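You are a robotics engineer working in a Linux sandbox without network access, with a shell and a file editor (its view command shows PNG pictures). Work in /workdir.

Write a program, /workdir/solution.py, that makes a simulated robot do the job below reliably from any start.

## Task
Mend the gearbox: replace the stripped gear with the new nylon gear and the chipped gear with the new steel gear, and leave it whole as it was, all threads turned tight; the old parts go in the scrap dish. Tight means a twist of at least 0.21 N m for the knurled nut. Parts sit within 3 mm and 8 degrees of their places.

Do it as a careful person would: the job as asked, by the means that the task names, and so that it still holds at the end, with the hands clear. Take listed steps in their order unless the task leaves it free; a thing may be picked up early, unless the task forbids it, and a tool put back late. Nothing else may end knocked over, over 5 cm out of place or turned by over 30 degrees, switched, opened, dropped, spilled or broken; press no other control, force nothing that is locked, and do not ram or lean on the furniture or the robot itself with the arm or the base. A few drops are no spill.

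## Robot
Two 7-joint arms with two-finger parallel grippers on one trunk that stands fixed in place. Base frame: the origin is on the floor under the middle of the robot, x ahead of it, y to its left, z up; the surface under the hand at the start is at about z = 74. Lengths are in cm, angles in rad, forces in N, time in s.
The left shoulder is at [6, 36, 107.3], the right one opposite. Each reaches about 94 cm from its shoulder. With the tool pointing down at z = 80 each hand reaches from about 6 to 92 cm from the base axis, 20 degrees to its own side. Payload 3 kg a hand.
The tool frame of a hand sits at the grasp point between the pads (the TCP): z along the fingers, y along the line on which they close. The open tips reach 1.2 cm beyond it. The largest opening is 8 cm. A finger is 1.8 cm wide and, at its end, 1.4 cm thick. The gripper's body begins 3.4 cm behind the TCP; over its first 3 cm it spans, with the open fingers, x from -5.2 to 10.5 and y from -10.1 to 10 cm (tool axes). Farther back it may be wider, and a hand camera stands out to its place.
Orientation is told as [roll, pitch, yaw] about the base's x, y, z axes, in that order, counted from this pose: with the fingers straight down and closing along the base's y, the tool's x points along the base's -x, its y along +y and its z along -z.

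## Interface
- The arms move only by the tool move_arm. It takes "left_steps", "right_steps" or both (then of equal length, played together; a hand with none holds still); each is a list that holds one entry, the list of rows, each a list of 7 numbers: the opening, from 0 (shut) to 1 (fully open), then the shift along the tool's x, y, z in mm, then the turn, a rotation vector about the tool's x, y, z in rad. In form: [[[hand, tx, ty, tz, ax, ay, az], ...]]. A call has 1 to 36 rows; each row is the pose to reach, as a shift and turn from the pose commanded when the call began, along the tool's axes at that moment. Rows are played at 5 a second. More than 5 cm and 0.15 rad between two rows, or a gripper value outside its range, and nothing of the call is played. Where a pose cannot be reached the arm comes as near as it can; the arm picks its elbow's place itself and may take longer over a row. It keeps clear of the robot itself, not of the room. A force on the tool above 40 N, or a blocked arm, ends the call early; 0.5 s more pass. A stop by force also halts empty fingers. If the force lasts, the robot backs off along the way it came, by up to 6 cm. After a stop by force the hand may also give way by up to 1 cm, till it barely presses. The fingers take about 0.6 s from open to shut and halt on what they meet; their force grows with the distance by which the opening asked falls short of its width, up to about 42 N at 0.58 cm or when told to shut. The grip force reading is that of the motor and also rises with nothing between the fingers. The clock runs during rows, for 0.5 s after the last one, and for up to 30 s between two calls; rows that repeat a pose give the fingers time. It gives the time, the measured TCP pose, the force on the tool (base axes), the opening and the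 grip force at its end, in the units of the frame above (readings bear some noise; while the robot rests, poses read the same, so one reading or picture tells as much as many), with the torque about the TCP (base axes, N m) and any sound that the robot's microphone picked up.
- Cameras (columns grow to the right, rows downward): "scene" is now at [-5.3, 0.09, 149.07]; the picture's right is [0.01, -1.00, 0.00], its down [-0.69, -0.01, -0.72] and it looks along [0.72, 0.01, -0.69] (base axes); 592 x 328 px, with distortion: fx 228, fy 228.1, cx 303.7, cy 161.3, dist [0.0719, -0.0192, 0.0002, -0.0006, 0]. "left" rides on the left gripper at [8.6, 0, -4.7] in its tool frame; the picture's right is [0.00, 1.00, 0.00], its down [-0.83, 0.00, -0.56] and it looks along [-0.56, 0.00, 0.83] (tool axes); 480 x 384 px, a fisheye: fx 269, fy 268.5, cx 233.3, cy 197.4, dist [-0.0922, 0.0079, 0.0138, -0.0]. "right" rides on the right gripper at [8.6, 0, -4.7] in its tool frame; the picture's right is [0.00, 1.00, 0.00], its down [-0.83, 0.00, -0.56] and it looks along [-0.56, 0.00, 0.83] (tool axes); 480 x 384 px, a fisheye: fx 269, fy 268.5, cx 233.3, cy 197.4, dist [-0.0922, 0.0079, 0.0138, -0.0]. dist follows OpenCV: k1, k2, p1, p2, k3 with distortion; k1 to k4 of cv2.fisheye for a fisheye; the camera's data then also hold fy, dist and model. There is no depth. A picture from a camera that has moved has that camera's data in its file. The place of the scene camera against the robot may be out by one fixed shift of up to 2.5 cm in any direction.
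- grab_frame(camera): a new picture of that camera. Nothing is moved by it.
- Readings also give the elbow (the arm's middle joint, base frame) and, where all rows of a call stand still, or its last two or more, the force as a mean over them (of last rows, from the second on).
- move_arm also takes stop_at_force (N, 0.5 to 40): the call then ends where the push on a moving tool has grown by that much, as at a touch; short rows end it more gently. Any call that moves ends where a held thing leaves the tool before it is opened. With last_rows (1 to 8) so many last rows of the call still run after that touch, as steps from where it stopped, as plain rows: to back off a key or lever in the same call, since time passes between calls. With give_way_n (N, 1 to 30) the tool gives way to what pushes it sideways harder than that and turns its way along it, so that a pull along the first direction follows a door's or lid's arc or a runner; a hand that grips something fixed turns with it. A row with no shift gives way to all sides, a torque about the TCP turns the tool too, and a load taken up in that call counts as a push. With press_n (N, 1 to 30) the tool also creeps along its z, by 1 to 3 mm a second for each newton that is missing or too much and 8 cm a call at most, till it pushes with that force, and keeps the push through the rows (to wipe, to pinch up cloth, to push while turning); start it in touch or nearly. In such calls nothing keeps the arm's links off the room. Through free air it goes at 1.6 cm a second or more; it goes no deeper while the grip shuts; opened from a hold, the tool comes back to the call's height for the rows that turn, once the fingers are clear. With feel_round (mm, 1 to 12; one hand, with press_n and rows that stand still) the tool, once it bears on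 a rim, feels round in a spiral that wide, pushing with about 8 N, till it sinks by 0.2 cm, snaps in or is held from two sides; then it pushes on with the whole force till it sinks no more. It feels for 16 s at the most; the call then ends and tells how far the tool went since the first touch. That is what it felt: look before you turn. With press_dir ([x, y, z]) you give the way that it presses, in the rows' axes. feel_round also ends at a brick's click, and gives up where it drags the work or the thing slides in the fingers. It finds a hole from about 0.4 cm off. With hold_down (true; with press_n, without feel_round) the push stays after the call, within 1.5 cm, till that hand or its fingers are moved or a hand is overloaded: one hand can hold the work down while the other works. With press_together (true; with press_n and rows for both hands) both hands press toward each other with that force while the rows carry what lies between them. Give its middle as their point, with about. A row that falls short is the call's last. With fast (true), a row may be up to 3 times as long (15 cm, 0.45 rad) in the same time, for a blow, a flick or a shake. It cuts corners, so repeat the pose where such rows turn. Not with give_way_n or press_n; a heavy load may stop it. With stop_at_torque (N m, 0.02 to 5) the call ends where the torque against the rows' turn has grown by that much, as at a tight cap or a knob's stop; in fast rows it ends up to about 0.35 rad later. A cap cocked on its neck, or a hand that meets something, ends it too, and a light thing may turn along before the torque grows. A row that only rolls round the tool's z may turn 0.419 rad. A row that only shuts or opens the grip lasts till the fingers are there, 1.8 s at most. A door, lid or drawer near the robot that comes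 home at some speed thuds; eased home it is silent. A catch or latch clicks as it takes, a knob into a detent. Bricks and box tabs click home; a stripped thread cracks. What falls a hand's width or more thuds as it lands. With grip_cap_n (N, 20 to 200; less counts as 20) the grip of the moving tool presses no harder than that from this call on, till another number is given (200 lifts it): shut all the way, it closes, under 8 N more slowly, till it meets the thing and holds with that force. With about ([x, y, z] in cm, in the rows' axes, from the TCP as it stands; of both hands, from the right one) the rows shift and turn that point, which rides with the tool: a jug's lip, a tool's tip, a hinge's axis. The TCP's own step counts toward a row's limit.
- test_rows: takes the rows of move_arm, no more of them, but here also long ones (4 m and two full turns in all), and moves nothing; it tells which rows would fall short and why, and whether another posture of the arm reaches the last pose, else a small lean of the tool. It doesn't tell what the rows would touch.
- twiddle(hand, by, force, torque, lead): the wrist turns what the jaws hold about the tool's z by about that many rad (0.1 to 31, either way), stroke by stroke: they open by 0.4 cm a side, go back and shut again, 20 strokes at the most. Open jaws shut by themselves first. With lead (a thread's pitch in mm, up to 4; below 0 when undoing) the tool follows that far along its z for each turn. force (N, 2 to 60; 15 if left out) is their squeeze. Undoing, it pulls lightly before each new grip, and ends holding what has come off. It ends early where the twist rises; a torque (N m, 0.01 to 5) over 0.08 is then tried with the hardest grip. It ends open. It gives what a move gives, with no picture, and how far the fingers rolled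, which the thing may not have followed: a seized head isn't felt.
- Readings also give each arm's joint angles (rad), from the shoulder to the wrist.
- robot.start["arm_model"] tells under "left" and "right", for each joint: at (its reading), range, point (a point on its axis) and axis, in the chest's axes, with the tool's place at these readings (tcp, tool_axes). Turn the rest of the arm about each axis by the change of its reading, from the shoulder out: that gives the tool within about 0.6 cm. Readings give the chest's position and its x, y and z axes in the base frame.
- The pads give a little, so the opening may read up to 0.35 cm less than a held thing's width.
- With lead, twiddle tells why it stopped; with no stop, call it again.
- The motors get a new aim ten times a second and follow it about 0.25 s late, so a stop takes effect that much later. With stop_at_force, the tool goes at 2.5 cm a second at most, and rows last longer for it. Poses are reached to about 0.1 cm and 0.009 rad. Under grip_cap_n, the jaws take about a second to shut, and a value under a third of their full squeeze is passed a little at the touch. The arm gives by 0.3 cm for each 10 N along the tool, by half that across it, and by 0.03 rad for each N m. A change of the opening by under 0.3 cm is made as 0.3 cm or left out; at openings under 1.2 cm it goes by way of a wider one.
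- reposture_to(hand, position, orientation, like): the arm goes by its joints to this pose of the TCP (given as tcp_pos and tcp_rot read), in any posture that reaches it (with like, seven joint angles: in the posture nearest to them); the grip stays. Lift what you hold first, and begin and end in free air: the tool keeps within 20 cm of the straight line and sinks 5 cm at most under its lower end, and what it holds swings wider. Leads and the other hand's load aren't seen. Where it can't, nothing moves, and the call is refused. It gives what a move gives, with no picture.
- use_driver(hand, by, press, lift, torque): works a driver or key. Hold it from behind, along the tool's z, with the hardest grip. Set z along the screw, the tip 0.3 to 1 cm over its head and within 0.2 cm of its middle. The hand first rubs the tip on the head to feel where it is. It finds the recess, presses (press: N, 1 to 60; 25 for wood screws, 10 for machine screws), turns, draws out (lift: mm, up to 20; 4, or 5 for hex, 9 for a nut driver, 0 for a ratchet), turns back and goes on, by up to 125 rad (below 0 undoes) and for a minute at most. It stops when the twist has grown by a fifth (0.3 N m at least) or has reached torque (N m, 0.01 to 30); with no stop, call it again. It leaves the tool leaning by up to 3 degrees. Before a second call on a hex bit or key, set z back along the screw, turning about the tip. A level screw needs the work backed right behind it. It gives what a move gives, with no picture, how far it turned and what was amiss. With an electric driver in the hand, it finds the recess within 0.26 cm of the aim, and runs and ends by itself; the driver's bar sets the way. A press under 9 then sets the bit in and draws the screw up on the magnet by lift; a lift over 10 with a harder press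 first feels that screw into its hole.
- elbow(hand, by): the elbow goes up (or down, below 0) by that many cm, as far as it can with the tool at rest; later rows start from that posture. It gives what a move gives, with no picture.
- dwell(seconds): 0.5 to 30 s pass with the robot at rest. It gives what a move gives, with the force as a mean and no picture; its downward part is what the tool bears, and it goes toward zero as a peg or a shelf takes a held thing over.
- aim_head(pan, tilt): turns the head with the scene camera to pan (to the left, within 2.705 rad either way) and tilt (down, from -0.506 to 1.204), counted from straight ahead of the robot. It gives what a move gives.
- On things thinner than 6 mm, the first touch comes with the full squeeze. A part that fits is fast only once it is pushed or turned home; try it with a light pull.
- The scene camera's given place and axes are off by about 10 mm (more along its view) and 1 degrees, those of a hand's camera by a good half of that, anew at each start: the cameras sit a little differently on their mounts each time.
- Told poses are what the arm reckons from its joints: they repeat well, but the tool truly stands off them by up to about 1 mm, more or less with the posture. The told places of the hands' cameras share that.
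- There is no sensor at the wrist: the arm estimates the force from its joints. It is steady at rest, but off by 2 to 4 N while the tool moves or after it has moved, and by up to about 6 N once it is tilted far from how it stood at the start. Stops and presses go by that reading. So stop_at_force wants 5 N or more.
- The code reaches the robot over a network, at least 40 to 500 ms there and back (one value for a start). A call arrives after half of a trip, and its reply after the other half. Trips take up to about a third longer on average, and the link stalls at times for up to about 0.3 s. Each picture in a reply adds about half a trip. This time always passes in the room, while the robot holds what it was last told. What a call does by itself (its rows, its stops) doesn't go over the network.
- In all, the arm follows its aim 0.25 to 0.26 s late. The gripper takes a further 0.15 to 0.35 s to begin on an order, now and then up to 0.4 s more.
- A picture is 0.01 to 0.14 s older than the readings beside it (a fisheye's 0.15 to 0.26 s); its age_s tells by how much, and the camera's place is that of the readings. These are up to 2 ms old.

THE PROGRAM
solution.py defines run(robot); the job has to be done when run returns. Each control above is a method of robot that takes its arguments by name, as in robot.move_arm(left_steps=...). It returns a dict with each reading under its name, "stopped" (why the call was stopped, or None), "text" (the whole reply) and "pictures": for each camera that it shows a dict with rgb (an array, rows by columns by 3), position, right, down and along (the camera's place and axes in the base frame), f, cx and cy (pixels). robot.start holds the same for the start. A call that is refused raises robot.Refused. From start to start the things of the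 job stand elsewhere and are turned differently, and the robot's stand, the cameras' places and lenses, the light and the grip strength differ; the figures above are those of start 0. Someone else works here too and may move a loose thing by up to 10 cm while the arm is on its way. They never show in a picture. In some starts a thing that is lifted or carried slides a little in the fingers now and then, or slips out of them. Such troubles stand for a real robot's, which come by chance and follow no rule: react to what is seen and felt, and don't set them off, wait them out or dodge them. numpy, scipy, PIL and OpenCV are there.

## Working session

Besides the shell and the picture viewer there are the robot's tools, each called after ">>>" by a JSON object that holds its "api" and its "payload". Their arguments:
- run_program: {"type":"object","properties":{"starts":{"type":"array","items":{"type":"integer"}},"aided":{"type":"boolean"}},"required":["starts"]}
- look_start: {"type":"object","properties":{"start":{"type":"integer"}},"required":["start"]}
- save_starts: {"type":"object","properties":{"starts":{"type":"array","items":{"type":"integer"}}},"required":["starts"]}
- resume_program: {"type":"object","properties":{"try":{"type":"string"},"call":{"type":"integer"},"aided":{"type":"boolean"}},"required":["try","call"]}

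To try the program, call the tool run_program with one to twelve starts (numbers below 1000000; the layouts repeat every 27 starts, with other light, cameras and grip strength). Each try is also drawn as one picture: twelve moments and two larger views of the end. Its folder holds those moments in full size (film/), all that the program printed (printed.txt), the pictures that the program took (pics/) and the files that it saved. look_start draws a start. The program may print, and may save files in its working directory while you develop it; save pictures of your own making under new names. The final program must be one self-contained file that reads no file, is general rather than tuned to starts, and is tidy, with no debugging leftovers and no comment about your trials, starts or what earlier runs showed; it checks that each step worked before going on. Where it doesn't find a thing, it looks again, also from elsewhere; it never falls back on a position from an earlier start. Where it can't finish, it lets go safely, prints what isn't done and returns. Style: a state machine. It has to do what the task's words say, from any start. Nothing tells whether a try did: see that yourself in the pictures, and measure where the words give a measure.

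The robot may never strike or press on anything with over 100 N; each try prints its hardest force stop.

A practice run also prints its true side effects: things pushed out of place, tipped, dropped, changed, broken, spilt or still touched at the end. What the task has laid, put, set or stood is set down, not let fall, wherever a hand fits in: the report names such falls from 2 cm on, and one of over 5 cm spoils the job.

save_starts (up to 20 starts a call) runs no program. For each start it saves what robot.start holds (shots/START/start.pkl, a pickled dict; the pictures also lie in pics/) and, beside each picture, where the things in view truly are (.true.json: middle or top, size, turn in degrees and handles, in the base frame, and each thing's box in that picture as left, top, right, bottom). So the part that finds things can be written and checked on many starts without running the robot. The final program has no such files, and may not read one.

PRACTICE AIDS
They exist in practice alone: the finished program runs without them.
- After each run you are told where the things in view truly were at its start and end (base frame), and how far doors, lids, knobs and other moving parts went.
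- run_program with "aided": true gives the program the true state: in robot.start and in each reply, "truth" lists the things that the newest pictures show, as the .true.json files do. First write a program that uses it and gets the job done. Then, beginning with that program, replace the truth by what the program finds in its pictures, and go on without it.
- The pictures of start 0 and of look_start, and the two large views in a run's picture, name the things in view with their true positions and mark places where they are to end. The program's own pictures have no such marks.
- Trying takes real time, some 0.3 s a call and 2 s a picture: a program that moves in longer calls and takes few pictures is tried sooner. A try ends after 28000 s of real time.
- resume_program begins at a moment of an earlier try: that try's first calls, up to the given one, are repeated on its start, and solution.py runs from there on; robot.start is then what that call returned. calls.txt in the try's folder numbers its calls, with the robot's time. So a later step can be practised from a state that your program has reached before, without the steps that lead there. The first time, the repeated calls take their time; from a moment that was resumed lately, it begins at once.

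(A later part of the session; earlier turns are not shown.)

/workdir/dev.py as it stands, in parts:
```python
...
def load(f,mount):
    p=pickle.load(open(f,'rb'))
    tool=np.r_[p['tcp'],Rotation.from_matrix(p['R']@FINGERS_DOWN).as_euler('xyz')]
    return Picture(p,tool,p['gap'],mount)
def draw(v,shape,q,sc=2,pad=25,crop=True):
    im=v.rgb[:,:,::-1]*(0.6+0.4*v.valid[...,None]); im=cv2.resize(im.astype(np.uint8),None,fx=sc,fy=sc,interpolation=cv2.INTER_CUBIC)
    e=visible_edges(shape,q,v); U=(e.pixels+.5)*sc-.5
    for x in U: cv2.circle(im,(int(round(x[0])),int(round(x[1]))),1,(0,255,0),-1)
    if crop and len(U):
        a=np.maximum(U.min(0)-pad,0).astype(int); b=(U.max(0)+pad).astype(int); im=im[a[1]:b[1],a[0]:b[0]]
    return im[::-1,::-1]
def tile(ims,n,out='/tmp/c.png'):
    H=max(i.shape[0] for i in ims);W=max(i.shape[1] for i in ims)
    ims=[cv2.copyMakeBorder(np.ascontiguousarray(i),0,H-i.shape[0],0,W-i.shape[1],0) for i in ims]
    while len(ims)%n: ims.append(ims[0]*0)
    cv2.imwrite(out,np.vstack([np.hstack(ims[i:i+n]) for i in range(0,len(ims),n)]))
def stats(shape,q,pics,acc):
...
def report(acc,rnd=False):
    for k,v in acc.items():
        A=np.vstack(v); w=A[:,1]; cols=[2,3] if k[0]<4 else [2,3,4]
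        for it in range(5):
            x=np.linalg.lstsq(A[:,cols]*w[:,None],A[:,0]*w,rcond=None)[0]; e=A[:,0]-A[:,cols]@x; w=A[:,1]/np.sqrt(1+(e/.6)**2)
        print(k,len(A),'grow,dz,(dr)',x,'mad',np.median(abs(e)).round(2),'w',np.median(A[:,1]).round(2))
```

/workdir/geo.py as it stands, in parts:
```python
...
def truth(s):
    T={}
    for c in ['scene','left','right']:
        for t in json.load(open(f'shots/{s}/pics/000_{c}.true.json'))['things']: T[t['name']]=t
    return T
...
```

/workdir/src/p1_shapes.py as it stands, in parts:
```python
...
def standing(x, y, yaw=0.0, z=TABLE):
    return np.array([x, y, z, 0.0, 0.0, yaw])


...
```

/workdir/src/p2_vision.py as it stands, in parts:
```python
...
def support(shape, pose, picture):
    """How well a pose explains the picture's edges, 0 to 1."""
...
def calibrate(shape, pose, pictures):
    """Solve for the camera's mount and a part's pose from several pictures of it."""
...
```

```bash
cd /workdir && cat lib.py && cat dev.py && cat solution.py && cat t2.py && cat tile.py && cat geo.py && nproc
```

```text
import numpy as np, cv2, pickle, time
from scipy.spatial.transform import Rotation as Rot
R0=np.diag([-1.,1,-1])
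def rpy2R(r): return Rot.from_euler('xyz',r).as_matrix()@R0
def down(yaw=0,pitch=0,roll=0): return Rot.from_euler('xyz',[roll,pitch,yaw]).as_matrix()@R0
def wrap(a): return (a+np.pi)%(2*np.pi)-np.pi
class Bot:
    def __init__(s,robot):
        s.r=robot; s.last=robot.start; s.truth={}
        if 'left_tcp_pos' not in robot.start: s.upd(robot.dwell(seconds=0.5))
        s.upd(robot.start)
        s.p={};s.e={}
        for h in('left','right'): s.sync(h)
        s.g={h:(0 if s.last[h+'_finger_force']>8 else min(1,s.last[h+'_finger_gap']/8)) for h in('left','right')}
    def upd(s,res):
        if 'left_tcp_pos' in res: s.last=res
        t=res.get('truth')
        if t:
            for x in t: s.truth[x['name']]=x
        return res
    def pos(s,h): return np.array(s.last[h+'_tcp_pos'],float)
    def rot(s,h): return rpy2R(s.last[h+'_tcp_rot'])
    def eul(s,h):
        e=np.array(s.last[h+'_tcp_rot'],float); q=s.last[h+'_joint angles']
        est=(q[0]+q[2]-q[6])*(1 if h=='right' else -1)
        e[2]=est+wrap(e[2]-est); return e
    def sync(s,h): s.p[h]=s.pos(h); s.e[h]=s.eul(h)
    def move(s,h,p=None,yaw=None,pitch=0,roll=0,g=None,step=3.0,astep=0.13,hold=0,say=True,check=True,**kw):
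        p=s.p[h].copy() if p is None else np.array(p,float); g=s.g[h] if g is None else g
        e=np.array([roll,pitch,s.e[h][2] if yaw is None else yaw])
        while True:
            d=p-s.p[h]; de=e-s.e[h]
            n=max(1,int(np.ceil(max(np.linalg.norm(d)/step,np.linalg.norm(de)/astep))))
            m=min(n,36-hold,20 if abs(de[2])>2.5 else 36)
            Rs=rpy2R(s.e[h]); rows=[]
            for k in range(1,m+1):
                rows.append([g,*(Rs.T@d*10*k/n),*Rot.from_matrix(Rs.T@rpy2R(s.e[h]+de*k/n)).as_rotvec()])
            if m==n: rows+=[rows[-1]]*hold
            rows=[[float(x) for x in r] for r in rows]
            res=s.upd(s.r.move_arm(**{h+'_steps':[rows]},**kw))
            s.p[h]=s.p[h]+d*m/n; s.e[h]=s.e[h]+de*m/n; s.g[h]=g
            if say: s.say(h,res,s.p[h])
            if res['stopped'] or any(k in kw for k in('press_n','give_way_n')): s.sync(h); break
            if check and (np.linalg.norm(s.pos(h)-s.p[h])>0.6 or abs(s.eul(h)-s.e[h]).max()>0.05): print(res['text']); raise RuntimeError('short')
            if m==n: break
        return res
    def up(s,h,dz,**kw): return s.move(h,s.p[h]+[0,0,dz],**kw)
    def say(s,h,res,p=None):
        print(h[0],res['clock'],'want',None if p is None else np.round(p,2),'at',res[h+'_tcp_pos'],res[h+'_tcp_rot'],'F',res[h+'_ft_force'],'T',res[h+'_ft_torque'],'gap',res[h+'_finger_gap'],res[h+'_finger_force'],(res['stopped'] or '')[:150],short(res))
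    def grab(s,c,name=None):
        res=s.upd(s.r.grab_frame(camera=c)); pic=res['pictures'][c]
        pic=dict(pic); pic['truth']=res.get('truth')
        if c!='scene': pic['tcp']=s.pos(c); pic['R']=s.rot(c); pic['gap']=s.last[c+'_finger_gap']
        if name: pickle.dump(pic,open(name+'.pkl','wb')); cv2.imwrite(name+'.png',pic['rgb'][:,:,::-1])
        return pic
    def look(s,h,target,dist,yaw=0,pitch=0,**kw):
        R=down(yaw,pitch)
        along=R@np.array([-.5634,0,.8262]); cam=np.array(target)-along*dist
        return s.move(h,cam-R@np.array([8.6,0,-4.7]),yaw,pitch,**kw)
    def tr(s,*names):
        for n in names:
            t=s.truth.get(n); print('   T',n,t and (t['centre'],t['yaw'],t['tilt'],t['foot_top_z'],t['size']))
def short(res):
    return '|'.join(l for l in res['text'].split('\n') if not l.startswith(('left','right','chest','head','clock','stopped')))
import sys; sys.path.insert(0,'/workdir/src')
from p2_vision import *
import pickle,glob,os
np.set_printoptions(precision=3,suppress=True,linewidth=170)
def load(f,mount):
    p=pickle.load(open(f,'rb'))
    tool=np.r_[p['tcp'],Rotation.from_matrix(p['R']@FINGERS_DOWN).as_euler('xyz')]
    return Picture(p,tool,p['gap'],mount)
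def draw(v,shape,q,sc=2,pad=25,crop=True):
    im=v.rgb[:,:,::-1]*(0.6+0.4*v.valid[...,None]); im=cv2.resize(im.astype(np.uint8),None,fx=sc,fy=sc,interpolation=cv2.INTER_CUBIC)
    e=visible_edges(shape,q,v); U=(e.pixels+.5)*sc-.5
    for x in U: cv2.circle(im,(int(round(x[0])),int(round(x[1]))),1,(0,255,0),-1)
    if crop and len(U):
        a=np.maximum(U.min(0)-pad,0).astype(int); b=(U.max(0)+pad).astype(int); im=im[a[1]:b[1],a[0]:b[0]]
    return im[::-1,::-1]
def tile(ims,n,out='/tmp/c.png'):
    H=max(i.shape[0] for i in ims);W=max(i.shape[1] for i in ims)
    ims=[cv2.copyMakeBorder(np.ascontiguousarray(i),0,H-i.shape[0],0,W-i.shape[1],0) for i in ims]
    while len(ims)%n: ims.append(ims[0]*0)
    cv2.imwrite(out,np.vstack([np.hstack(ims[i:i+n]) for i in range(0,len(ims),n)]))
def stats(shape,q,pics,acc):
    # residual (px, outward) per block edge
    for v in pics:
        e=visible_edges(shape,q,v); P,U,N,W=snap(e,v,2.5)
        X=to_base(q,P); r=((U-v.project(X))*N).sum(1)
        for b in shape.blocks+shape.rims:
            for z in {b.foot,b.top}:
                m=(abs(P[:,2]-z)<1e-6)&(abs(plan_distance(b,P))<1e-6)
                if not m.any(): continue
                def rate(d): return ((v.project(to_base(q,P[m]+0.01*d))-v.project(X[m]))*N[m]).sum(1)/0.01
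                g=np.stack([(plan_distance(b,P[m]+1e-3*np.eye(3)[k])-plan_distance(b,P[m]))/1e-3 for k in(0,1)]+[np.zeros(m.sum())],1)
                corner=(np.abs(g[:,0])+np.abs(g[:,1])-1)
                acc.setdefault((round(b.half_x,2),z),[]).append(np.c_[r[m],W[m]*e.blur.min()*0+W[m],rate(g),rate(UP),-rate(g)*corner])
def report(acc,rnd=False):
    for k,v in acc.items():
        A=np.vstack(v); w=A[:,1]; cols=[2,3] if k[0]<4 else [2,3,4]
        for it in range(5):
            x=np.linalg.lstsq(A[:,cols]*w[:,None],A[:,0]*w,rcond=None)[0]; e=A[:,0]-A[:,cols]@x; w=A[:,1]/np.sqrt(1+(e/.6)**2)
        print(k,len(A),'grow,dz,(dr)',x,'mad',np.median(abs(e)).round(2),'w',np.median(A[:,1]).round(2))
import sys,os
sys.path.insert(0,'/workdir')
from lib import *
SH={'left':np.array([6,36.]),'right':np.array([6,-36.])}
HOME={'left':[46,26,108],'right':[46,-24,108]}
def run(robot):
    b=Bot(robot)
    for h in ('left','right'):
        b.move(h,HOME[h],0,pitch=.1,hold=1,step=4,say=False)
    for h in ('left','right'): b.grab(h,'sv_'+h)
    b.grab('scene','sv_scene')
    n=np.array(b.truth['knurled nut']['centre'])
    h=min(SH,key=lambda h:np.linalg.norm(n[:2]-SH[h]))
    o='left' if h=='right' else 'right'
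    b.move(o,[40,36 if o=='left' else -36,105],0,say=False,step=4)
    c=np.array(b.truth['gearbox cover']['centre']); c[2]=82
    rad=np.arctan2(*(c[:2]-SH[h])[::-1])*.5
    for i,(dy,d,pt) in enumerate([(0,27,0),(-1.0,21,0),(0,19,0),(1.0,21,0),(0,22,.3)]):
        try:
            b.look(h,c,d,rad+dy,pt,hold=1,step=4); b.grab(h,f'box{i}')
        except RuntimeError: b.sync(h)
    b.move(h,[40,36 if h=='left' else -36,105],0,say=False,step=4)
    for h,nm,ds in [('left','nylon gear',(22,17)),('left','steel gear',(22,17)),('right','scrap dish',(26,22))]:
        c=np.array(b.truth[nm]['centre'])
        for i,(dy,d) in enumerate([(0,ds[0]),(-.8,ds[1]+2),(.8,ds[1]+2)]):
            try:
                b.look(h,c,d+1,dy,0,hold=1,step=4); b.grab(h,f'{nm[:5]}{i}')
            except RuntimeError: b.sync(h)
        b.move(h,[*b.p[h][:2],96],0,say=False,step=4)
        if nm!='nylon gear': b.move(h,[40,36 if h=='left' else -36,105],0,say=False,step=4)
    pickle.dump(b.truth,open('truth.pkl','wb'))
from dev import *
import time
acc={}
for d in sorted(glob.glob('runs/015_start*/')):
    T=pickle.load(open(d+'truth.pkl','rb')); m=np.zeros(6)
    pics=[load(f,m) for f in sorted(glob.glob(d+'box?.pkl'))]
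    t=T['knurled nut']; q0=standing(*t['centre'][:2],np.radians(t['yaw']))
    t0=time.time(); q=calibrate(WHOLE_CASE,q0+[.5,-.4,0,0,0,.05],pics)
    print(d[5:],(q-q0)[[0,1,2]],np.degrees(q-q0)[5].round(2),m,np.round([support(WHOLE_CASE,q,p) for p in pics],2),round(time.time()-t0,1))
    stats(WHOLE_CASE,q,pics,acc)
report(acc)
import sys,cv2,numpy as np
# tile.py out scale ncol rot files...
out,sc,n,rot=sys.argv[1],float(sys.argv[2]),int(sys.argv[3]),int(sys.argv[4])
ims=[]
for f in sys.argv[5:]:
    im=cv2.imread(f)
    if rot: im=im[::-1,::-1].copy()
    im=cv2.resize(im,None,fx=sc,fy=sc,interpolation=cv2.INTER_CUBIC)
    cv2.putText(im,'/'.join(f.split('/')[-2:])[-32:],(5,18),0,0.5,(0,255,255),1)
    ims.append(im)
H=max(i.shape[0] for i in ims);W=max(i.shape[1] for i in ims)
ims=[cv2.copyMakeBorder(i,0,H-i.shape[0],0,W-i.shape[1],0) for i in ims]
while len(ims)%n: ims.append(ims[0]*0)
cv2.imwrite(out,np.vstack([np.hstack(ims[i:i+n]) for i in range(0,len(ims),n)]))
import json,pickle,numpy as np
def truth(s):
    T={}
    for c in ['scene','left','right']:
        for t in json.load(open(f'shots/{s}/pics/000_{c}.true.json'))['things']: T[t['name']]=t
    return T
if __name__=='__main__':
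  A=[]
  for s in range(27):
    T=truth(s)
    for k,v in truth(s+27).items() if s<13 else []: T.setdefault(k,v)
    n=np.array(T['knurled nut']['centre'][:2]); y=np.radians(T['gear case']['yaw'])
    R=np.array([[np.cos(y),np.sin(y)],[-np.sin(y),np.cos(y)]])
    A.append([*(R@(np.array(T['gearbox cover']['centre'][:2])-n)),*(R@(np.array(T['gear case']['centre'][:2])-n))])
    def d(k): p=np.array(T[k]['centre'][:2]); return '%s L%.0f R%.0f'%(k[:5],np.hypot(*(p-[6,36])),np.hypot(*(p-[6,-36])))
    print(s,*[d(k) for k in['knurled nut','nylon gear','steel gear','scrap dish']],(T['leaflet']['centre'],T['leaflet']['yaw'],n) if 'leaflet' in T else '')
  print(np.mean(A,0),np.std(A,0))
2
```

```bash
cd /workdir && python3 geo.py && python3 -c "
from geo import *
import pprint
pprint.pprint(truth(0))" && python3 tile.py /tmp/a.png 1.2 3 1 runs/015_start{0,5,13}/sv_left.png runs/015_start{0,5,13}/sv_right.png && ls runs/015_start0
```

```text
0 knurl L75 R87 nylon L60 R74 steel L65 R99 scrap L86 R63 
1 knurl L77 R64 nylon L57 R73 steel L63 R86 scrap L93 R62 ([95.4, 1.7, 87.3], -89.0, array([ 65.5, -12.9]))
2 knurl L72 R68 nylon L54 R79 steel L74 R102 scrap L86 R63 ([99.1, 14.2, 87.3], -97.0, array([65.8, -3.4]))
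3 knurl L72 R78 nylon L52 R68 steel L67 R93 scrap L83 R66 
4 knurl L83 R67 nylon L53 R65 steel L70 R92 scrap L93 R62 
5 knurl L89 R77 nylon L72 R85 steel L65 R89 scrap L96 R67 
6 knurl L70 R94 nylon L54 R82 steel L59 R95 scrap L72 R76 
7 knurl L62 R54 nylon L61 R83 steel L49 R82 scrap L86 R58 ([92.5, 1.2, 87.3], -99.0, array([51.2, -6.9]))
8 knurl L74 R61 nylon L77 R86 steel L76 R93 scrap L93 R67 ([96.9, 8.9, 87.3], -87.0, array([ 62. , -12.3]))
9 knurl L66 R85 nylon L51 R76 steel L55 R89 scrap L86 R58 ([91.7, -1.4, 87.3], -96.0, array([69.9, 20.3]))
10 knurl L66 R57 nylon L60 R81 steel L61 R89 scrap L86 R58 
11 knurl L80 R67 nylon L60 R65 steel L68 R90 scrap L93 R62 
12 knurl L79 R71 nylon L48 R73 steel L65 R84 scrap L86 R58 ([91.5, 4.7, 87.3], -86.0, array([71.4, -7.5]))
13 knurl L80 R79 nylon L50 R84 steel L74 R103 scrap L82 R65 
14 knurl L76 R70 nylon L54 R75 steel L71 R99 scrap L86 R63 
15 knurl L65 R85 nylon L52 R80 steel L58 R91 scrap L70 R67 
16 knurl L75 R78 nylon L57 R74 steel L55 R82 scrap L93 R62 
17 knurl L71 R60 nylon L73 R87 steel L65 R93 scrap L100 R72 
18 knurl L79 R66 nylon L57 R73 steel L58 R83 scrap L93 R62 
19 knurl L85 R75 nylon L57 R71 steel L57 R82 scrap L62 R61 
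20 knurl L63 R81 nylon L42 R76 steel L61 R101 scrap L79 R60 
21 knurl L78 R62 nylon L55 R69 steel L66 R88 scrap L89 R57 
22 knurl L77 R74 nylon L50 R56 steel L66 R80 scrap L83 R60 
23 knurl L70 R58 nylon L50 R69 steel L63 R90 scrap L89 R63 
24 knurl L81 R63 nylon L50 R64 steel L52 R78 scrap L89 R57 ([86.1, 2.8, 87.3], -90.0, array([ 66.5, -18.1]))
25 knurl L82 R76 nylon L63 R88 steel L73 R101 scrap L93 R67 
26 knurl L67 R81 nylon L53 R81 steel L55 R90 scrap L69 R62 ([93.6, 6.1, 87.3], -101.0, array([69.2, 14.2]))
[-1.8986573   0.29847499 -7.65291848  0.78949653] [0.03856762 0.04799437 0.03456101 0.04912825]
{'gear case': {'box': [343, 177, 464, 254],
               'centre': [76.2, 20.3, 79.6],
               'foot_top_z': [74.0, 85.1],
               'name': 'gear case',
               'size': [26.7, 10.6, 11.1],
               'tilt': 0,
               'yaw': -73.0},
 'gearbox cover': {'box': [350, 192, 438, 272],
                   'centre': [77.5, 14.6, 81.2],
                   'foot_top_z': [78.6, 83.8],
                   'name': 'gearbox cover',
                   'size': [15.2, 9.6, 5.2],
                   'tilt': 0,
                   'yaw': -73.0},
 'knurled nut': {'box': [387, 244, 408, 266],
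                 'centre': [77.8, 12.7, 84.7],
                 'foot_top_z': [83.8, 85.7],
                 'name': 'knurled nut',
                 'size': [3.0, 3.0, 1.9],
                 'tilt': 0,
                 'yaw': -73.0},
 'nylon gear': {'box': [382, 107, 418, 147],
                'centre': [61.9, 13.2, 75.9],
                'foot_top_z': [74.0, 77.8],
                'name': 'nylon gear',
                'size': [4.8, 4.8, 3.8],
                'tilt': 0,
                'yaw': -80.0},
 'scrap': {'name': 'scrap',
           'size': [11.4, 15.4],
           'top': [68.0, -23.0, 74.4],
           'yaw': -90.0},
 'scrap dish': {'box': [98, 99, 198, 211],
                'centre': [68.0, -23.0, 75.1],
                'foot_top_z': [74.0, 76.2],
                'name': 'scrap dish',
                'size': [12.0, 16.0, 2.2],
                'tilt': 0,
                'yaw': -90.0},
 'steel gear': {'box': [458, 164, 480, 197],
                'centre': [70.5, 39.1, 75.4],
                'foot_top_z': [74.0, 76.8],
                'name': 'steel gear',
                'size': [6.7, 6.7, 2.8],
                'tilt': 0,
                'yaw': -95.0}}
box0.pkl
box0.png
box1.pkl
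box1.png
box2.pkl
box2.png
box3.pkl
box3.png
calls.txt
film
film.png
nylon0.pkl
nylon0.png
nylon1.pkl
nylon1.png
nylon2.pkl
nylon2.png
pics
printed.txt
scrap0.pkl
scrap0.png
scrap1.pkl
scrap1.png
scrap2.pkl
scrap2.png
solution.py
steel0.pkl
steel0.png
steel1.pkl
steel1.png
steel2.pkl
steel2.png
sv_left.pkl
sv_left.png
sv_right.pkl
sv_right.png
sv_scene.pkl
sv_scene.png
truth.pkl
```

View /tmp/a.png

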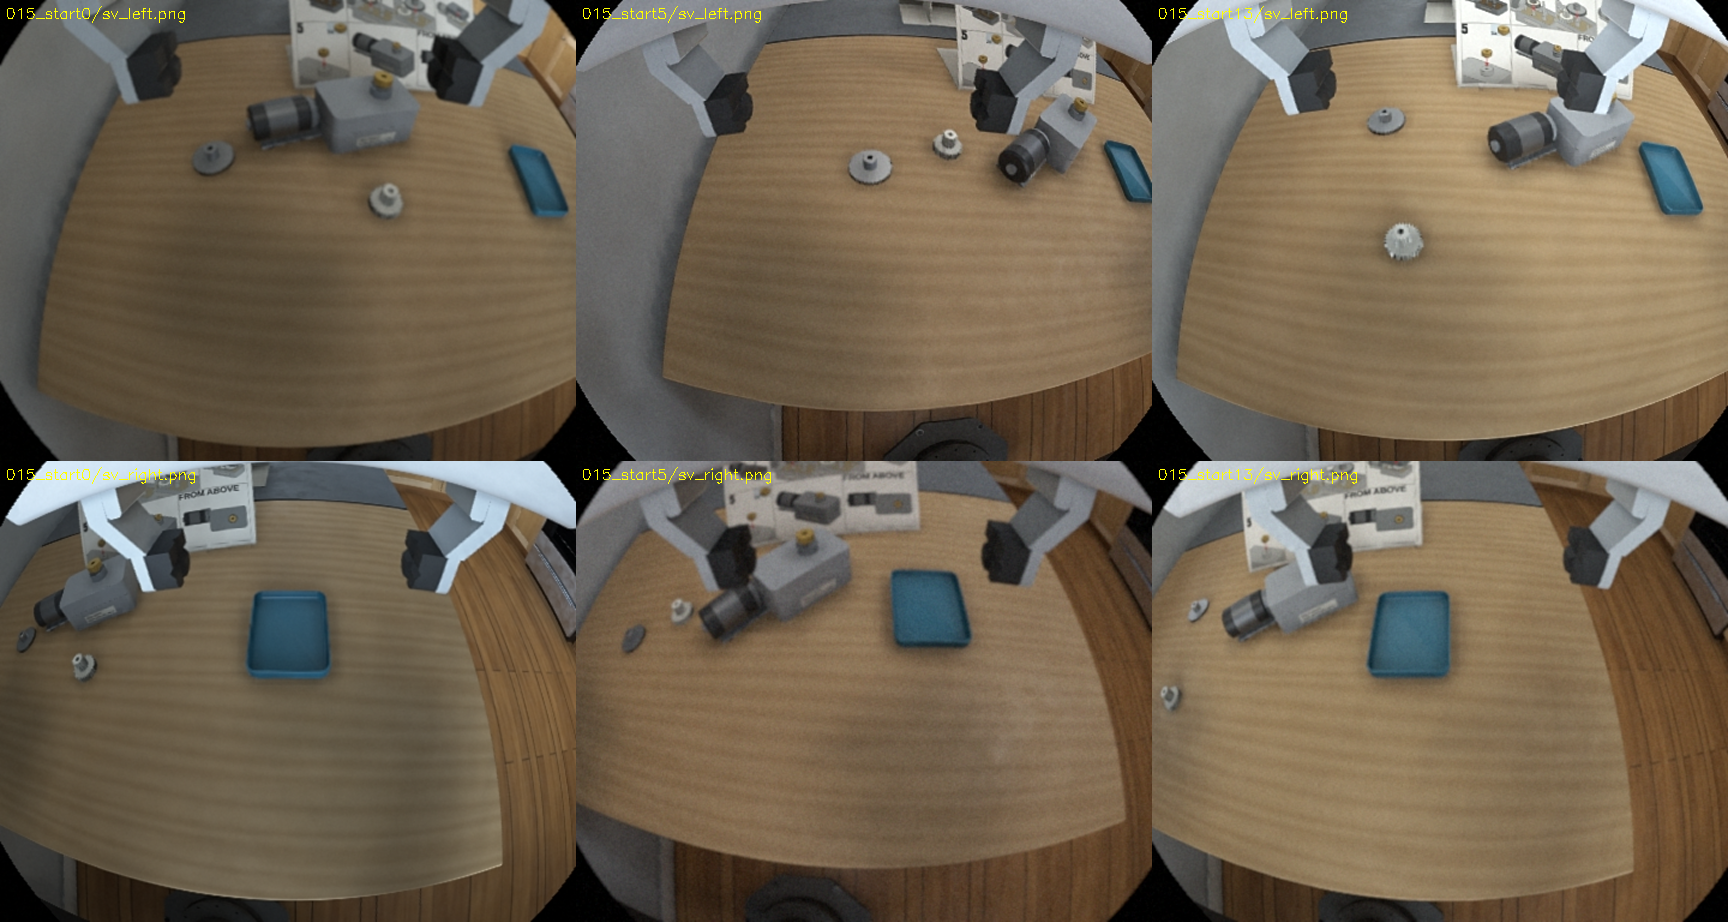

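```bash
cd /workdir && ls runs/0{07,08,09,10,11,13,14}_start7/*.pkl | tr '\n' ' '; python3 tile.py /tmp/a.png 1.0 4 1 runs/008_start7/{nutheld,nutdown,coverheld,coverdown,in0}.png runs/009_start7/{chipheld,strip0}.png runs/010_start7/{stripheld,stripdown,em0,nyheld,nyover,nyin}.png runs/011_start7/{stover,stin}.png runs/013_start7/covover.png
```

```text
runs/007_start7/coverdown.pkl runs/007_start7/covergrip.pkl runs/007_start7/coverheld.pkl runs/007_start7/in0.pkl runs/007_start7/in1.pkl runs/007_start7/in2.pkl runs/007_start7/in3.pkl runs/007_start7/nutdown.pkl runs/007_start7/nutheld.pkl runs/007_start7/stud.pkl runs/008_start7/coverdown.pkl runs/008_start7/covergrip.pkl runs/008_start7/coverheld.pkl runs/008_start7/in0.pkl runs/008_start7/in1.pkl runs/008_start7/in2.pkl runs/008_start7/in3.pkl runs/008_start7/nutdown.pkl runs/008_start7/nutheld.pkl runs/008_start7/stud.pkl runs/009_start7/chipdown.pkl runs/009_start7/chipgrip.pkl runs/009_start7/chipheld.pkl runs/009_start7/strip0.pkl runs/009_start7/strip1.pkl runs/010_start7/em0.pkl runs/010_start7/em1.pkl runs/010_start7/em2.pkl runs/010_start7/em3.pkl runs/010_start7/em4.pkl runs/010_start7/nyheld.pkl runs/010_start7/nyin.pkl runs/010_start7/nyover.pkl runs/010_start7/stripdown.pkl runs/010_start7/stripgrip.pkl runs/010_start7/stripheld.pkl runs/011_start7/stheld.pkl runs/011_start7/stin.pkl runs/011_start7/stover.pkl runs/013_start7/both.pkl runs/013_start7/covover.pkl runs/014_start7/a20.pkl runs/014_start7/a21.pkl runs/014_start7/a22.pkl runs/014_start7/nutheld.pkl runs/014_start7/nuton.pkl runs/014_start7/nutover.pkl 
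```

View /tmp/a.png

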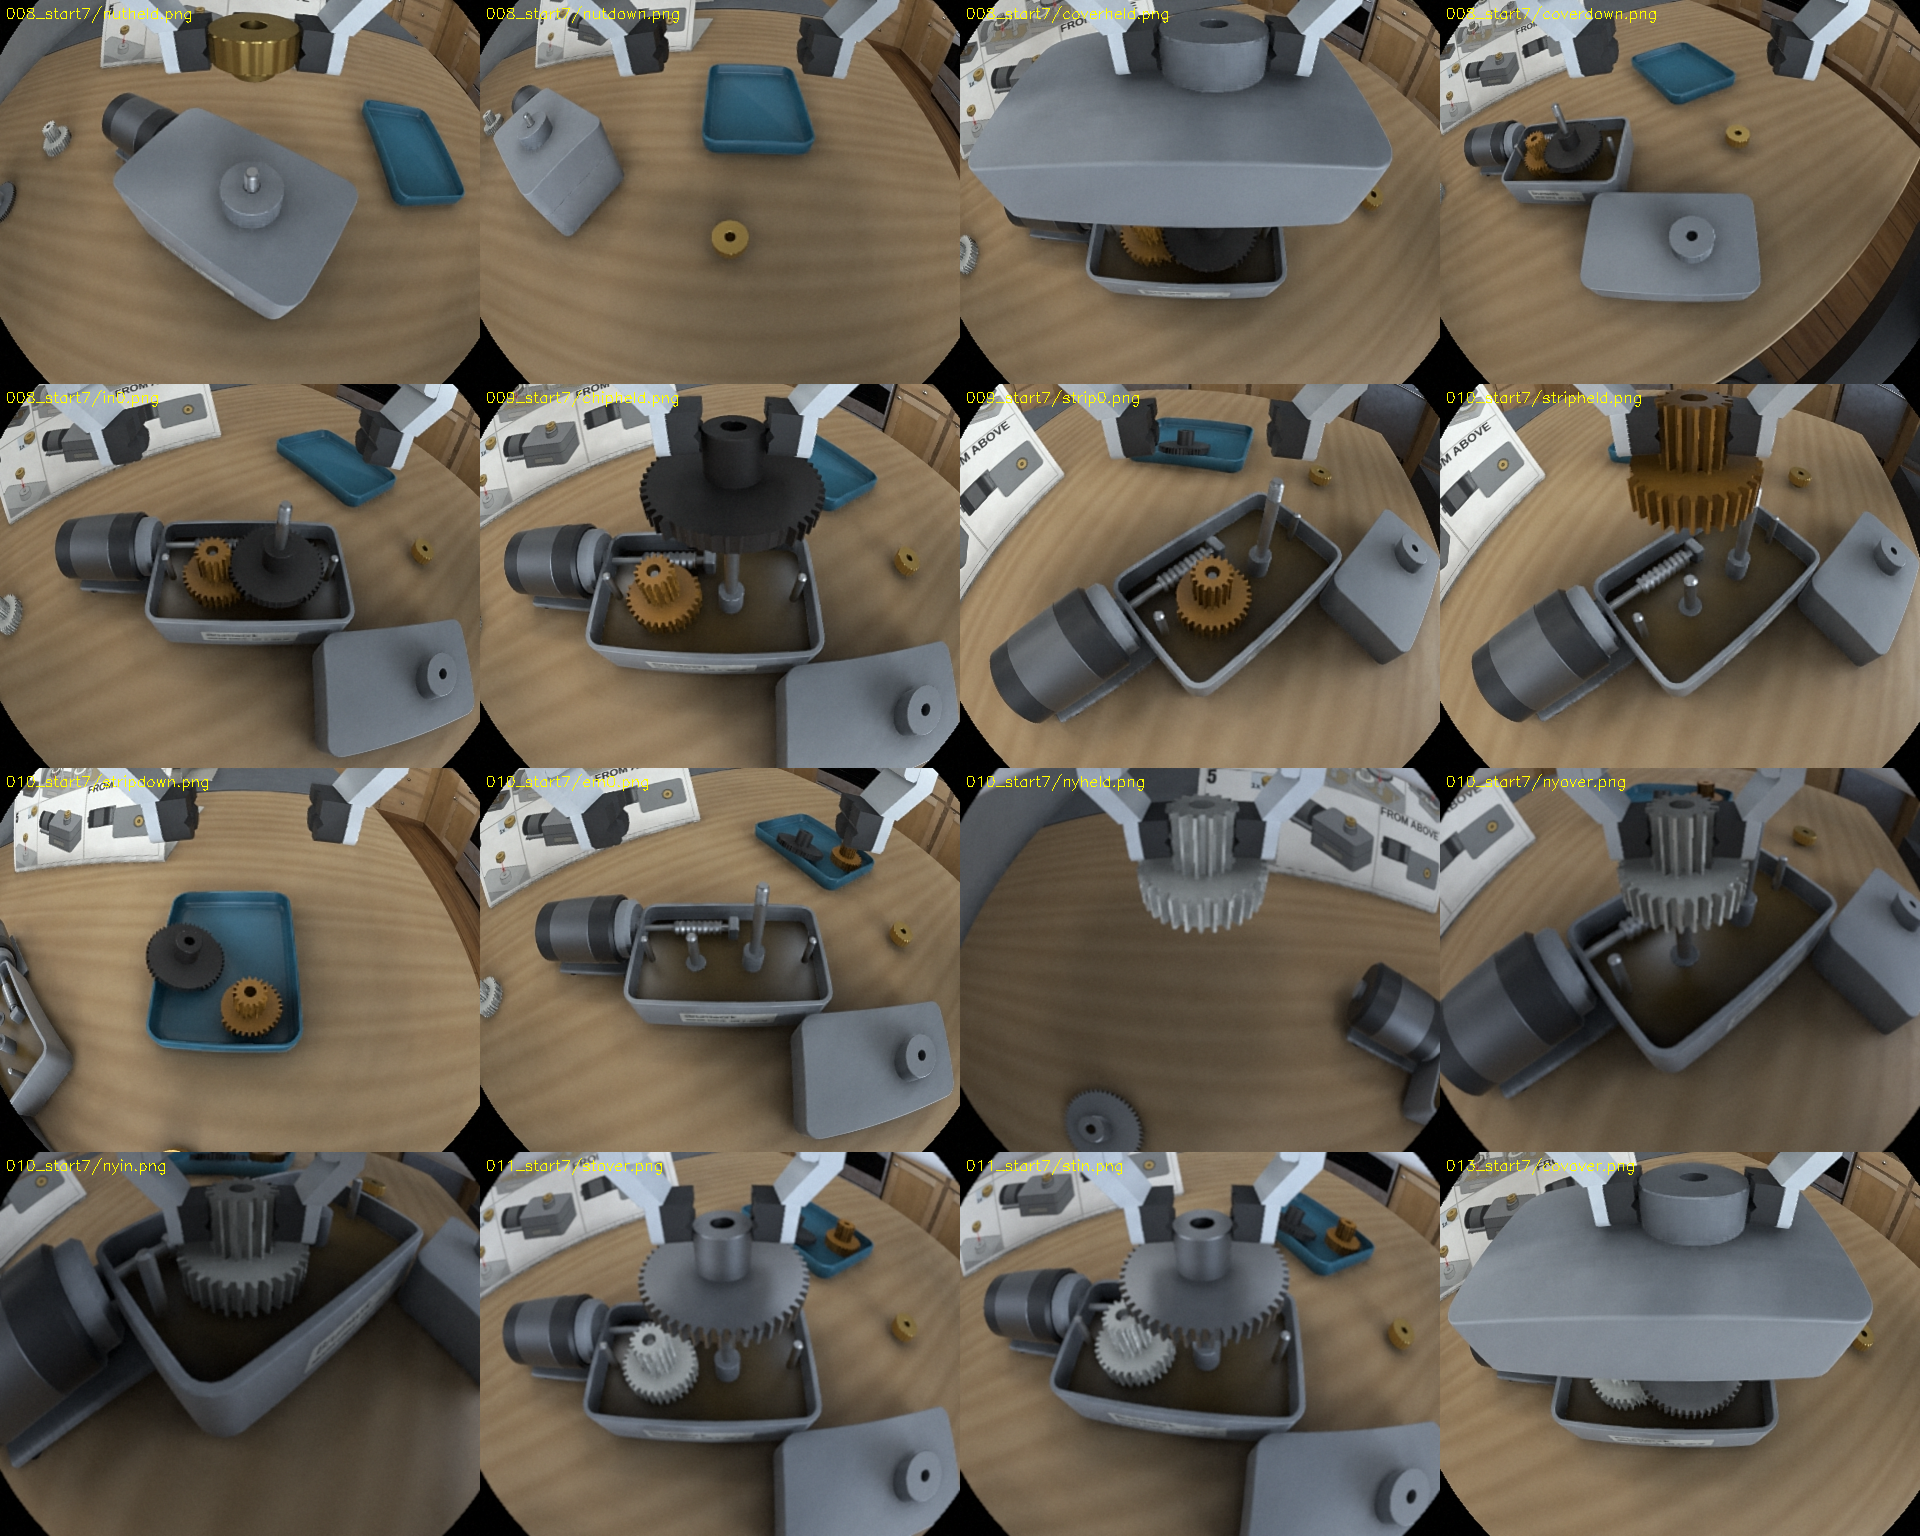

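```bash
cd /workdir && cat > t3.py <<'EOF'
from dev import *
import time
accs={}
ims=[]
for d in sorted(glob.glob('runs/015_start*/')):
    T=pickle.load(open(d+'truth.pkl','rb'))
    out=[]
    ml=np.zeros(6)
    for nm,key,shape in [('nylon','nylon gear',CLUSTER),('steel','steel gear',WHEEL),('scrap','scrap dish',DISH)]:
        m=np.zeros(6)
        pics=[load(f,m) for f in sorted(glob.glob(d+nm+'?.pkl'))]
        if not pics: continue
        t=T[key]; q0=standing(*t['centre'][:2],np.radians(t['yaw']))
        q=calibrate(shape,q0+[.5,-.4,0,0,0,.05],pics)
        print(d[5:],nm,len(pics),(q-q0)[[0,1,2]],np.degrees(q-q0)[5].round(2),m,np.round([support(shape,q,p) for p in pics],2))
        stats(shape,q,pics,accs.setdefault(nm,{}))
        if len(ims)<18: ims.append(draw(pics[0],shape,q,sc=3 if nm!='scrap' else 1.5))
for k,a in accs.items(): print(k); report(a)
tile(ims,6)
EOF
python3 t3.py; python3 - <<'EOF'
import pickle
s=pickle.load(open('/workdir/shots/0/start.pkl','rb'))
import pprint; pprint.pprint(s['arm_model'],width=200); print(s.keys())
EOF
```

```text
015_start0/ nylon 3 [ 0.001  0.064 -0.003] 2.86 [ 0.316 -0.631 -0.999 -0.001  0.001 -0.   ] [0.78 0.72 0.72]
015_start0/ steel 3 [ 0.037 -0.076  0.01 ] 2.86 [ 0.179 -0.313  1.536  0.005  0.003  0.   ] [0.78 0.79 0.71]
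015_start0/ scrap 3 [ 0.019 -0.03  -0.007] -0.18 [ 0.058  0.383 -0.797  0.011 -0.004 -0.003] [0.93 0.91 0.93]
015_start13/ nylon 3 [-0.017  0.029 -0.   ] 2.86 [-0.003 -0.593 -0.467 -0.004 -0.004 -0.001] [0.81 0.74 0.78]
015_start13/ steel 3 [-0.027  0.009  0.002] 2.86 [-0.12  -0.325  0.072  0.009 -0.    -0.001] [0.78 0.73 0.74]
015_start13/ scrap 3 [ 0.036  0.045 -0.005] 0.43 [ 0.283  0.111 -0.837  0.007  0.003 -0.003] [0.95 0.93 0.93]
015_start15/ nylon 3 [-0.003  0.053 -0.001] 2.86 [-0.032 -0.26  -0.332 -0.014  0.002  0.002] [0.81 0.76 0.74]
015_start15/ steel 3 [-0.064  0.025  0.   ] 2.86 [-0.138  0.15   0.147  0.006  0.007  0.003] [0.84 0.74 0.76]
015_start15/ scrap 3 [-0.106  0.185 -0.007] 0.27 [ 0.279 -0.38  -1.287  0.011  0.012  0.003] [0.94 0.94 0.91]
015_start20/ nylon 3 [-0.1   -0.016 -0.002] 2.86 [ 0.282 -0.051 -0.366 -0.012  0.004  0.   ] [0.85 0.79 0.82]
015_start20/ steel 3 [-0.069 -0.149  0.001] 2.86 [ 0.281  0.226  0.321  0.002  0.003 -0.003] [0.8  0.78 0.75]
015_start20/ scrap 3 [ 0.078  0.015 -0.002] 0.01 [-0.061  0.616  0.194  0.003 -0.003  0.004] [0.93 0.94 0.94]
015_start24/ nylon 3 [-0.016  0.021  0.001] 2.86 [-0.069 -0.597 -0.305 -0.002 -0.006 -0.001] [0.79 0.76 0.73]
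015_start24/ steel 3 [-0.016 -0.095  0.002] 2.86 [-0.125 -0.396  0.123  0.005 -0.004 -0.001] [0.74 0.69 0.71]
015_start24/ scrap 3 [ 0.057 -0.129 -0.007] -1.1 [-0.025  0.529 -0.888  0.014 -0.     0.007] [0.92 0.91 0.93]
015_start26/ nylon 3 [-0.011  0.029 -0.003] 2.86 [ 0.147 -0.064 -0.529 -0.    -0.    -0.001] [0.81 0.78 0.77]
015_start26/ steel 3 [-0.063  0.066 -0.001] 2.86 [ 0.1    0.08  -0.036  0.008  0.003 -0.004] [0.76 0.72 0.73]
015_start26/ scrap 3 [ 0.053  0.    -0.001] -0.91 [-0.48   0.548  0.036  0.005  0.008  0.004] [0.93 0.95 0.94]
015_start4/ nylon 3 [ 0.027  0.125 -0.001] 2.86 [-0.462 -0.238 -0.251 -0.007 -0.003 -0.001] [0.8  0.79 0.74]
015_start4/ steel 3 [0.018 0.126 0.001] 2.86 [-0.446 -0.014  0.168  0.002 -0.005 -0.003] [0.77 0.72 0.73]
015_start4/ scrap 3 [ 0.087 -0.009 -0.004] 0.09 [-0.257  0.78  -0.169  0.004 -0.004  0.001] [0.95 0.95 0.95]
015_start5/ nylon 3 [ 0.077 -0.056 -0.004] 2.86 [-0.324  0.035 -0.658 -0.011 -0.     0.001] [0.82 0.77 0.77]
015_start5/ steel 3 [ 0.13  -0.075 -0.002] 2.86 [-0.346  0.259 -0.152 -0.     0.001 -0.001] [0.77 0.73 0.71]
015_start5/ scrap 3 [ 0.139  0.03  -0.002] 0.17 [ 0.006  0.376 -0.082  0.014  0.005  0.004] [0.94 0.92 0.94]
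015_start6/ nylon 3 [ 0.02   0.001 -0.007] 2.86 [ 0.23   0.169 -1.073 -0.01   0.001 -0.   ] [0.82 0.77 0.74]
015_start6/ steel 3 [ 0.039  0.012 -0.005] 2.86 [ 0.201  0.416 -0.594  0.001  0.003  0.001] [0.84 0.76 0.78]
015_start6/ scrap 3 [ 0.059 -0.045  0.002] -0.46 [-0.453  0.665  0.835  0.009 -0.002 -0.007] [0.94 0.95 0.95]
015_start8/ nylon 3 [-0.056  0.011  0.001] 2.86 [ 0.183  0.02   0.283 -0.007  0.007 -0.001] [0.78 0.73 0.74]
015_start8/ steel 3 [-0.06   0.055  0.004] 2.86 [0.155 0.238 0.853 0.004 0.008 0.004] [0.75 0.72 0.76]
015_start8/ scrap 3 [ 0.095 -0.047 -0.003] 0.62 [-0.115  0.632 -0.071  0.01   0.007 -0.009] [0.95 0.95 0.95]
nylon
(2.25, 0.0) 553 grow,dz,(dr) [-0.035 -0.142] mad 0.99 w 0.24
(2.25, 1.4) 1003 grow,dz,(dr) [ 0.053 -0.021] mad 0.46 w 0.58
(1.1, 1.4) 289 grow,dz,(dr) [0.06  0.134] mad 0.67 w 0.25
(1.1, 3.8) 600 grow,dz,(dr) [-0.051  0.035] mad 0.73 w 0.61
(0.44, 3.8) 600 grow,dz,(dr) [-0.031  0.006] mad 0.2 w 3.29
steel
(3.2, 0.0) 796 grow,dz,(dr) [-0.004  0.299] mad 0.64 w 0.38
(3.2, 0.8) 1920 grow,dz,(dr) [0.028 0.02 ] mad 0.32 w 0.76
(1.1, 0.8) 287 grow,dz,(dr) [-0.034  0.003] mad 0.26 w 0.58
(1.1, 2.8) 598 grow,dz,(dr) [-0.043 -0.072] mad 0.51 w 1.13
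(0.44, 2.8) 600 grow,dz,(dr) [-0.047 -0.026] mad 0.26 w 3.28
scrap
(6.0, 0.0) 1492 grow,dz,(dr) [-0.124  0.246  0.137] mad 1.35 w 0.58
(6.0, 2.2) 5160 grow,dz,(dr) [ 0.015 -0.011  0.191] mad 0.26 w 1.58
{'left': {'at': [0.07802, -0.32079, 0.1206, 2.48622, 0.04608, 0.97407, 0.16616],
          'axis': [[0.0, 0.0, -1.0], [0.0779, 0.997, 0.0], [0.3144, -0.0246, -0.949], [0.1912, 0.9808, 0.038], [-0.8159, 0.1373, 0.5616], [0.1659, 0.9861, -0.0001], [-0.0005, 0.0002, 1.0]],
          'point': [[6.0, 36.0, 0.0], [6.0, 36.0, 0.0], [-3.93, 36.78, 29.99], [3.74, 35.18, 32.57], [39.57, 28.77, 17.82], [39.57, 28.77, 17.82], [48.25, 27.3, 7.13]],
          'range': [[-2.86234, 2.86234], [-1.72788, 1.72788], [-2.86234, 2.86234], [0.10472, 3.03687], [-2.86234, 2.86234], [-0.57596, 3.12414], [-3.64774, 2.07694]],
          'slides': [False, False, False, False, False, False, False],
          'tcp': [48.26, 27.3, -2.87],
          'tool_axes': [[-1.0, 0.0005, -0.0005], [0.0005, 1.0, -0.0002], [0.0005, -0.0002, -1.0]]},
 'right': {'at': [0.34732, 0.23353, 0.07156, 1.90642, -0.01972, 1.00199, 0.42813],
           'axis': [[0.0, 0.0, 1.0], [-0.3404, 0.9403, 0.0], [0.2176, 0.0788, 0.9729], [-0.405, 0.9142, 0.0165], [0.7669, 0.3494, -0.5384], [-0.4147, 0.91, 0.0], [0.0003, 0.0001, -1.0]],
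           'point': [[6.0, -36.0, 0.0], [6.0, -36.0, 0.0], [12.87, -33.51, 30.74], [20.2, -30.23, 28.84], [53.76, -15.12, 15.12], [53.76, -15.12, 15.12], [61.77, -11.47, 4.42]],
           'range': [[-2.86234, 2.86234], [-1.72788, 1.72788], [-2.86234, 2.86234], [0.10472, 3.03687], [-2.86234, 2.86234], [-0.57596, 3.12414], [-3.64774, 2.07694]],
           'slides': [False, False, False, False, False, False, False],
           'tcp': [61.77, -11.47, -5.58],
           'tool_axes': [[-1.0, 0.0005, -0.0003], [0.0005, 1.0, 0.0001], [0.0003, 0.0001, -1.0]]}}
dict_keys(['stopped', 'text', 'clock', 'left_tcp_pos', 'left_tcp_rot', 'left_ft_force', 'left_ft_torque', 'left_finger_gap', 'left_finger_force', 'left_joint angles', 'left_elbow', 'right_tcp_pos', 'right_tcp_rot', 'right_ft_force', 'right_ft_torque', 'right_finger_gap', 'right_finger_force', 'right_joint angles', 'right_elbow', 'chest position', 'chest axes', 'head pan, tilt', 'pictures', 'arm_model'])
```

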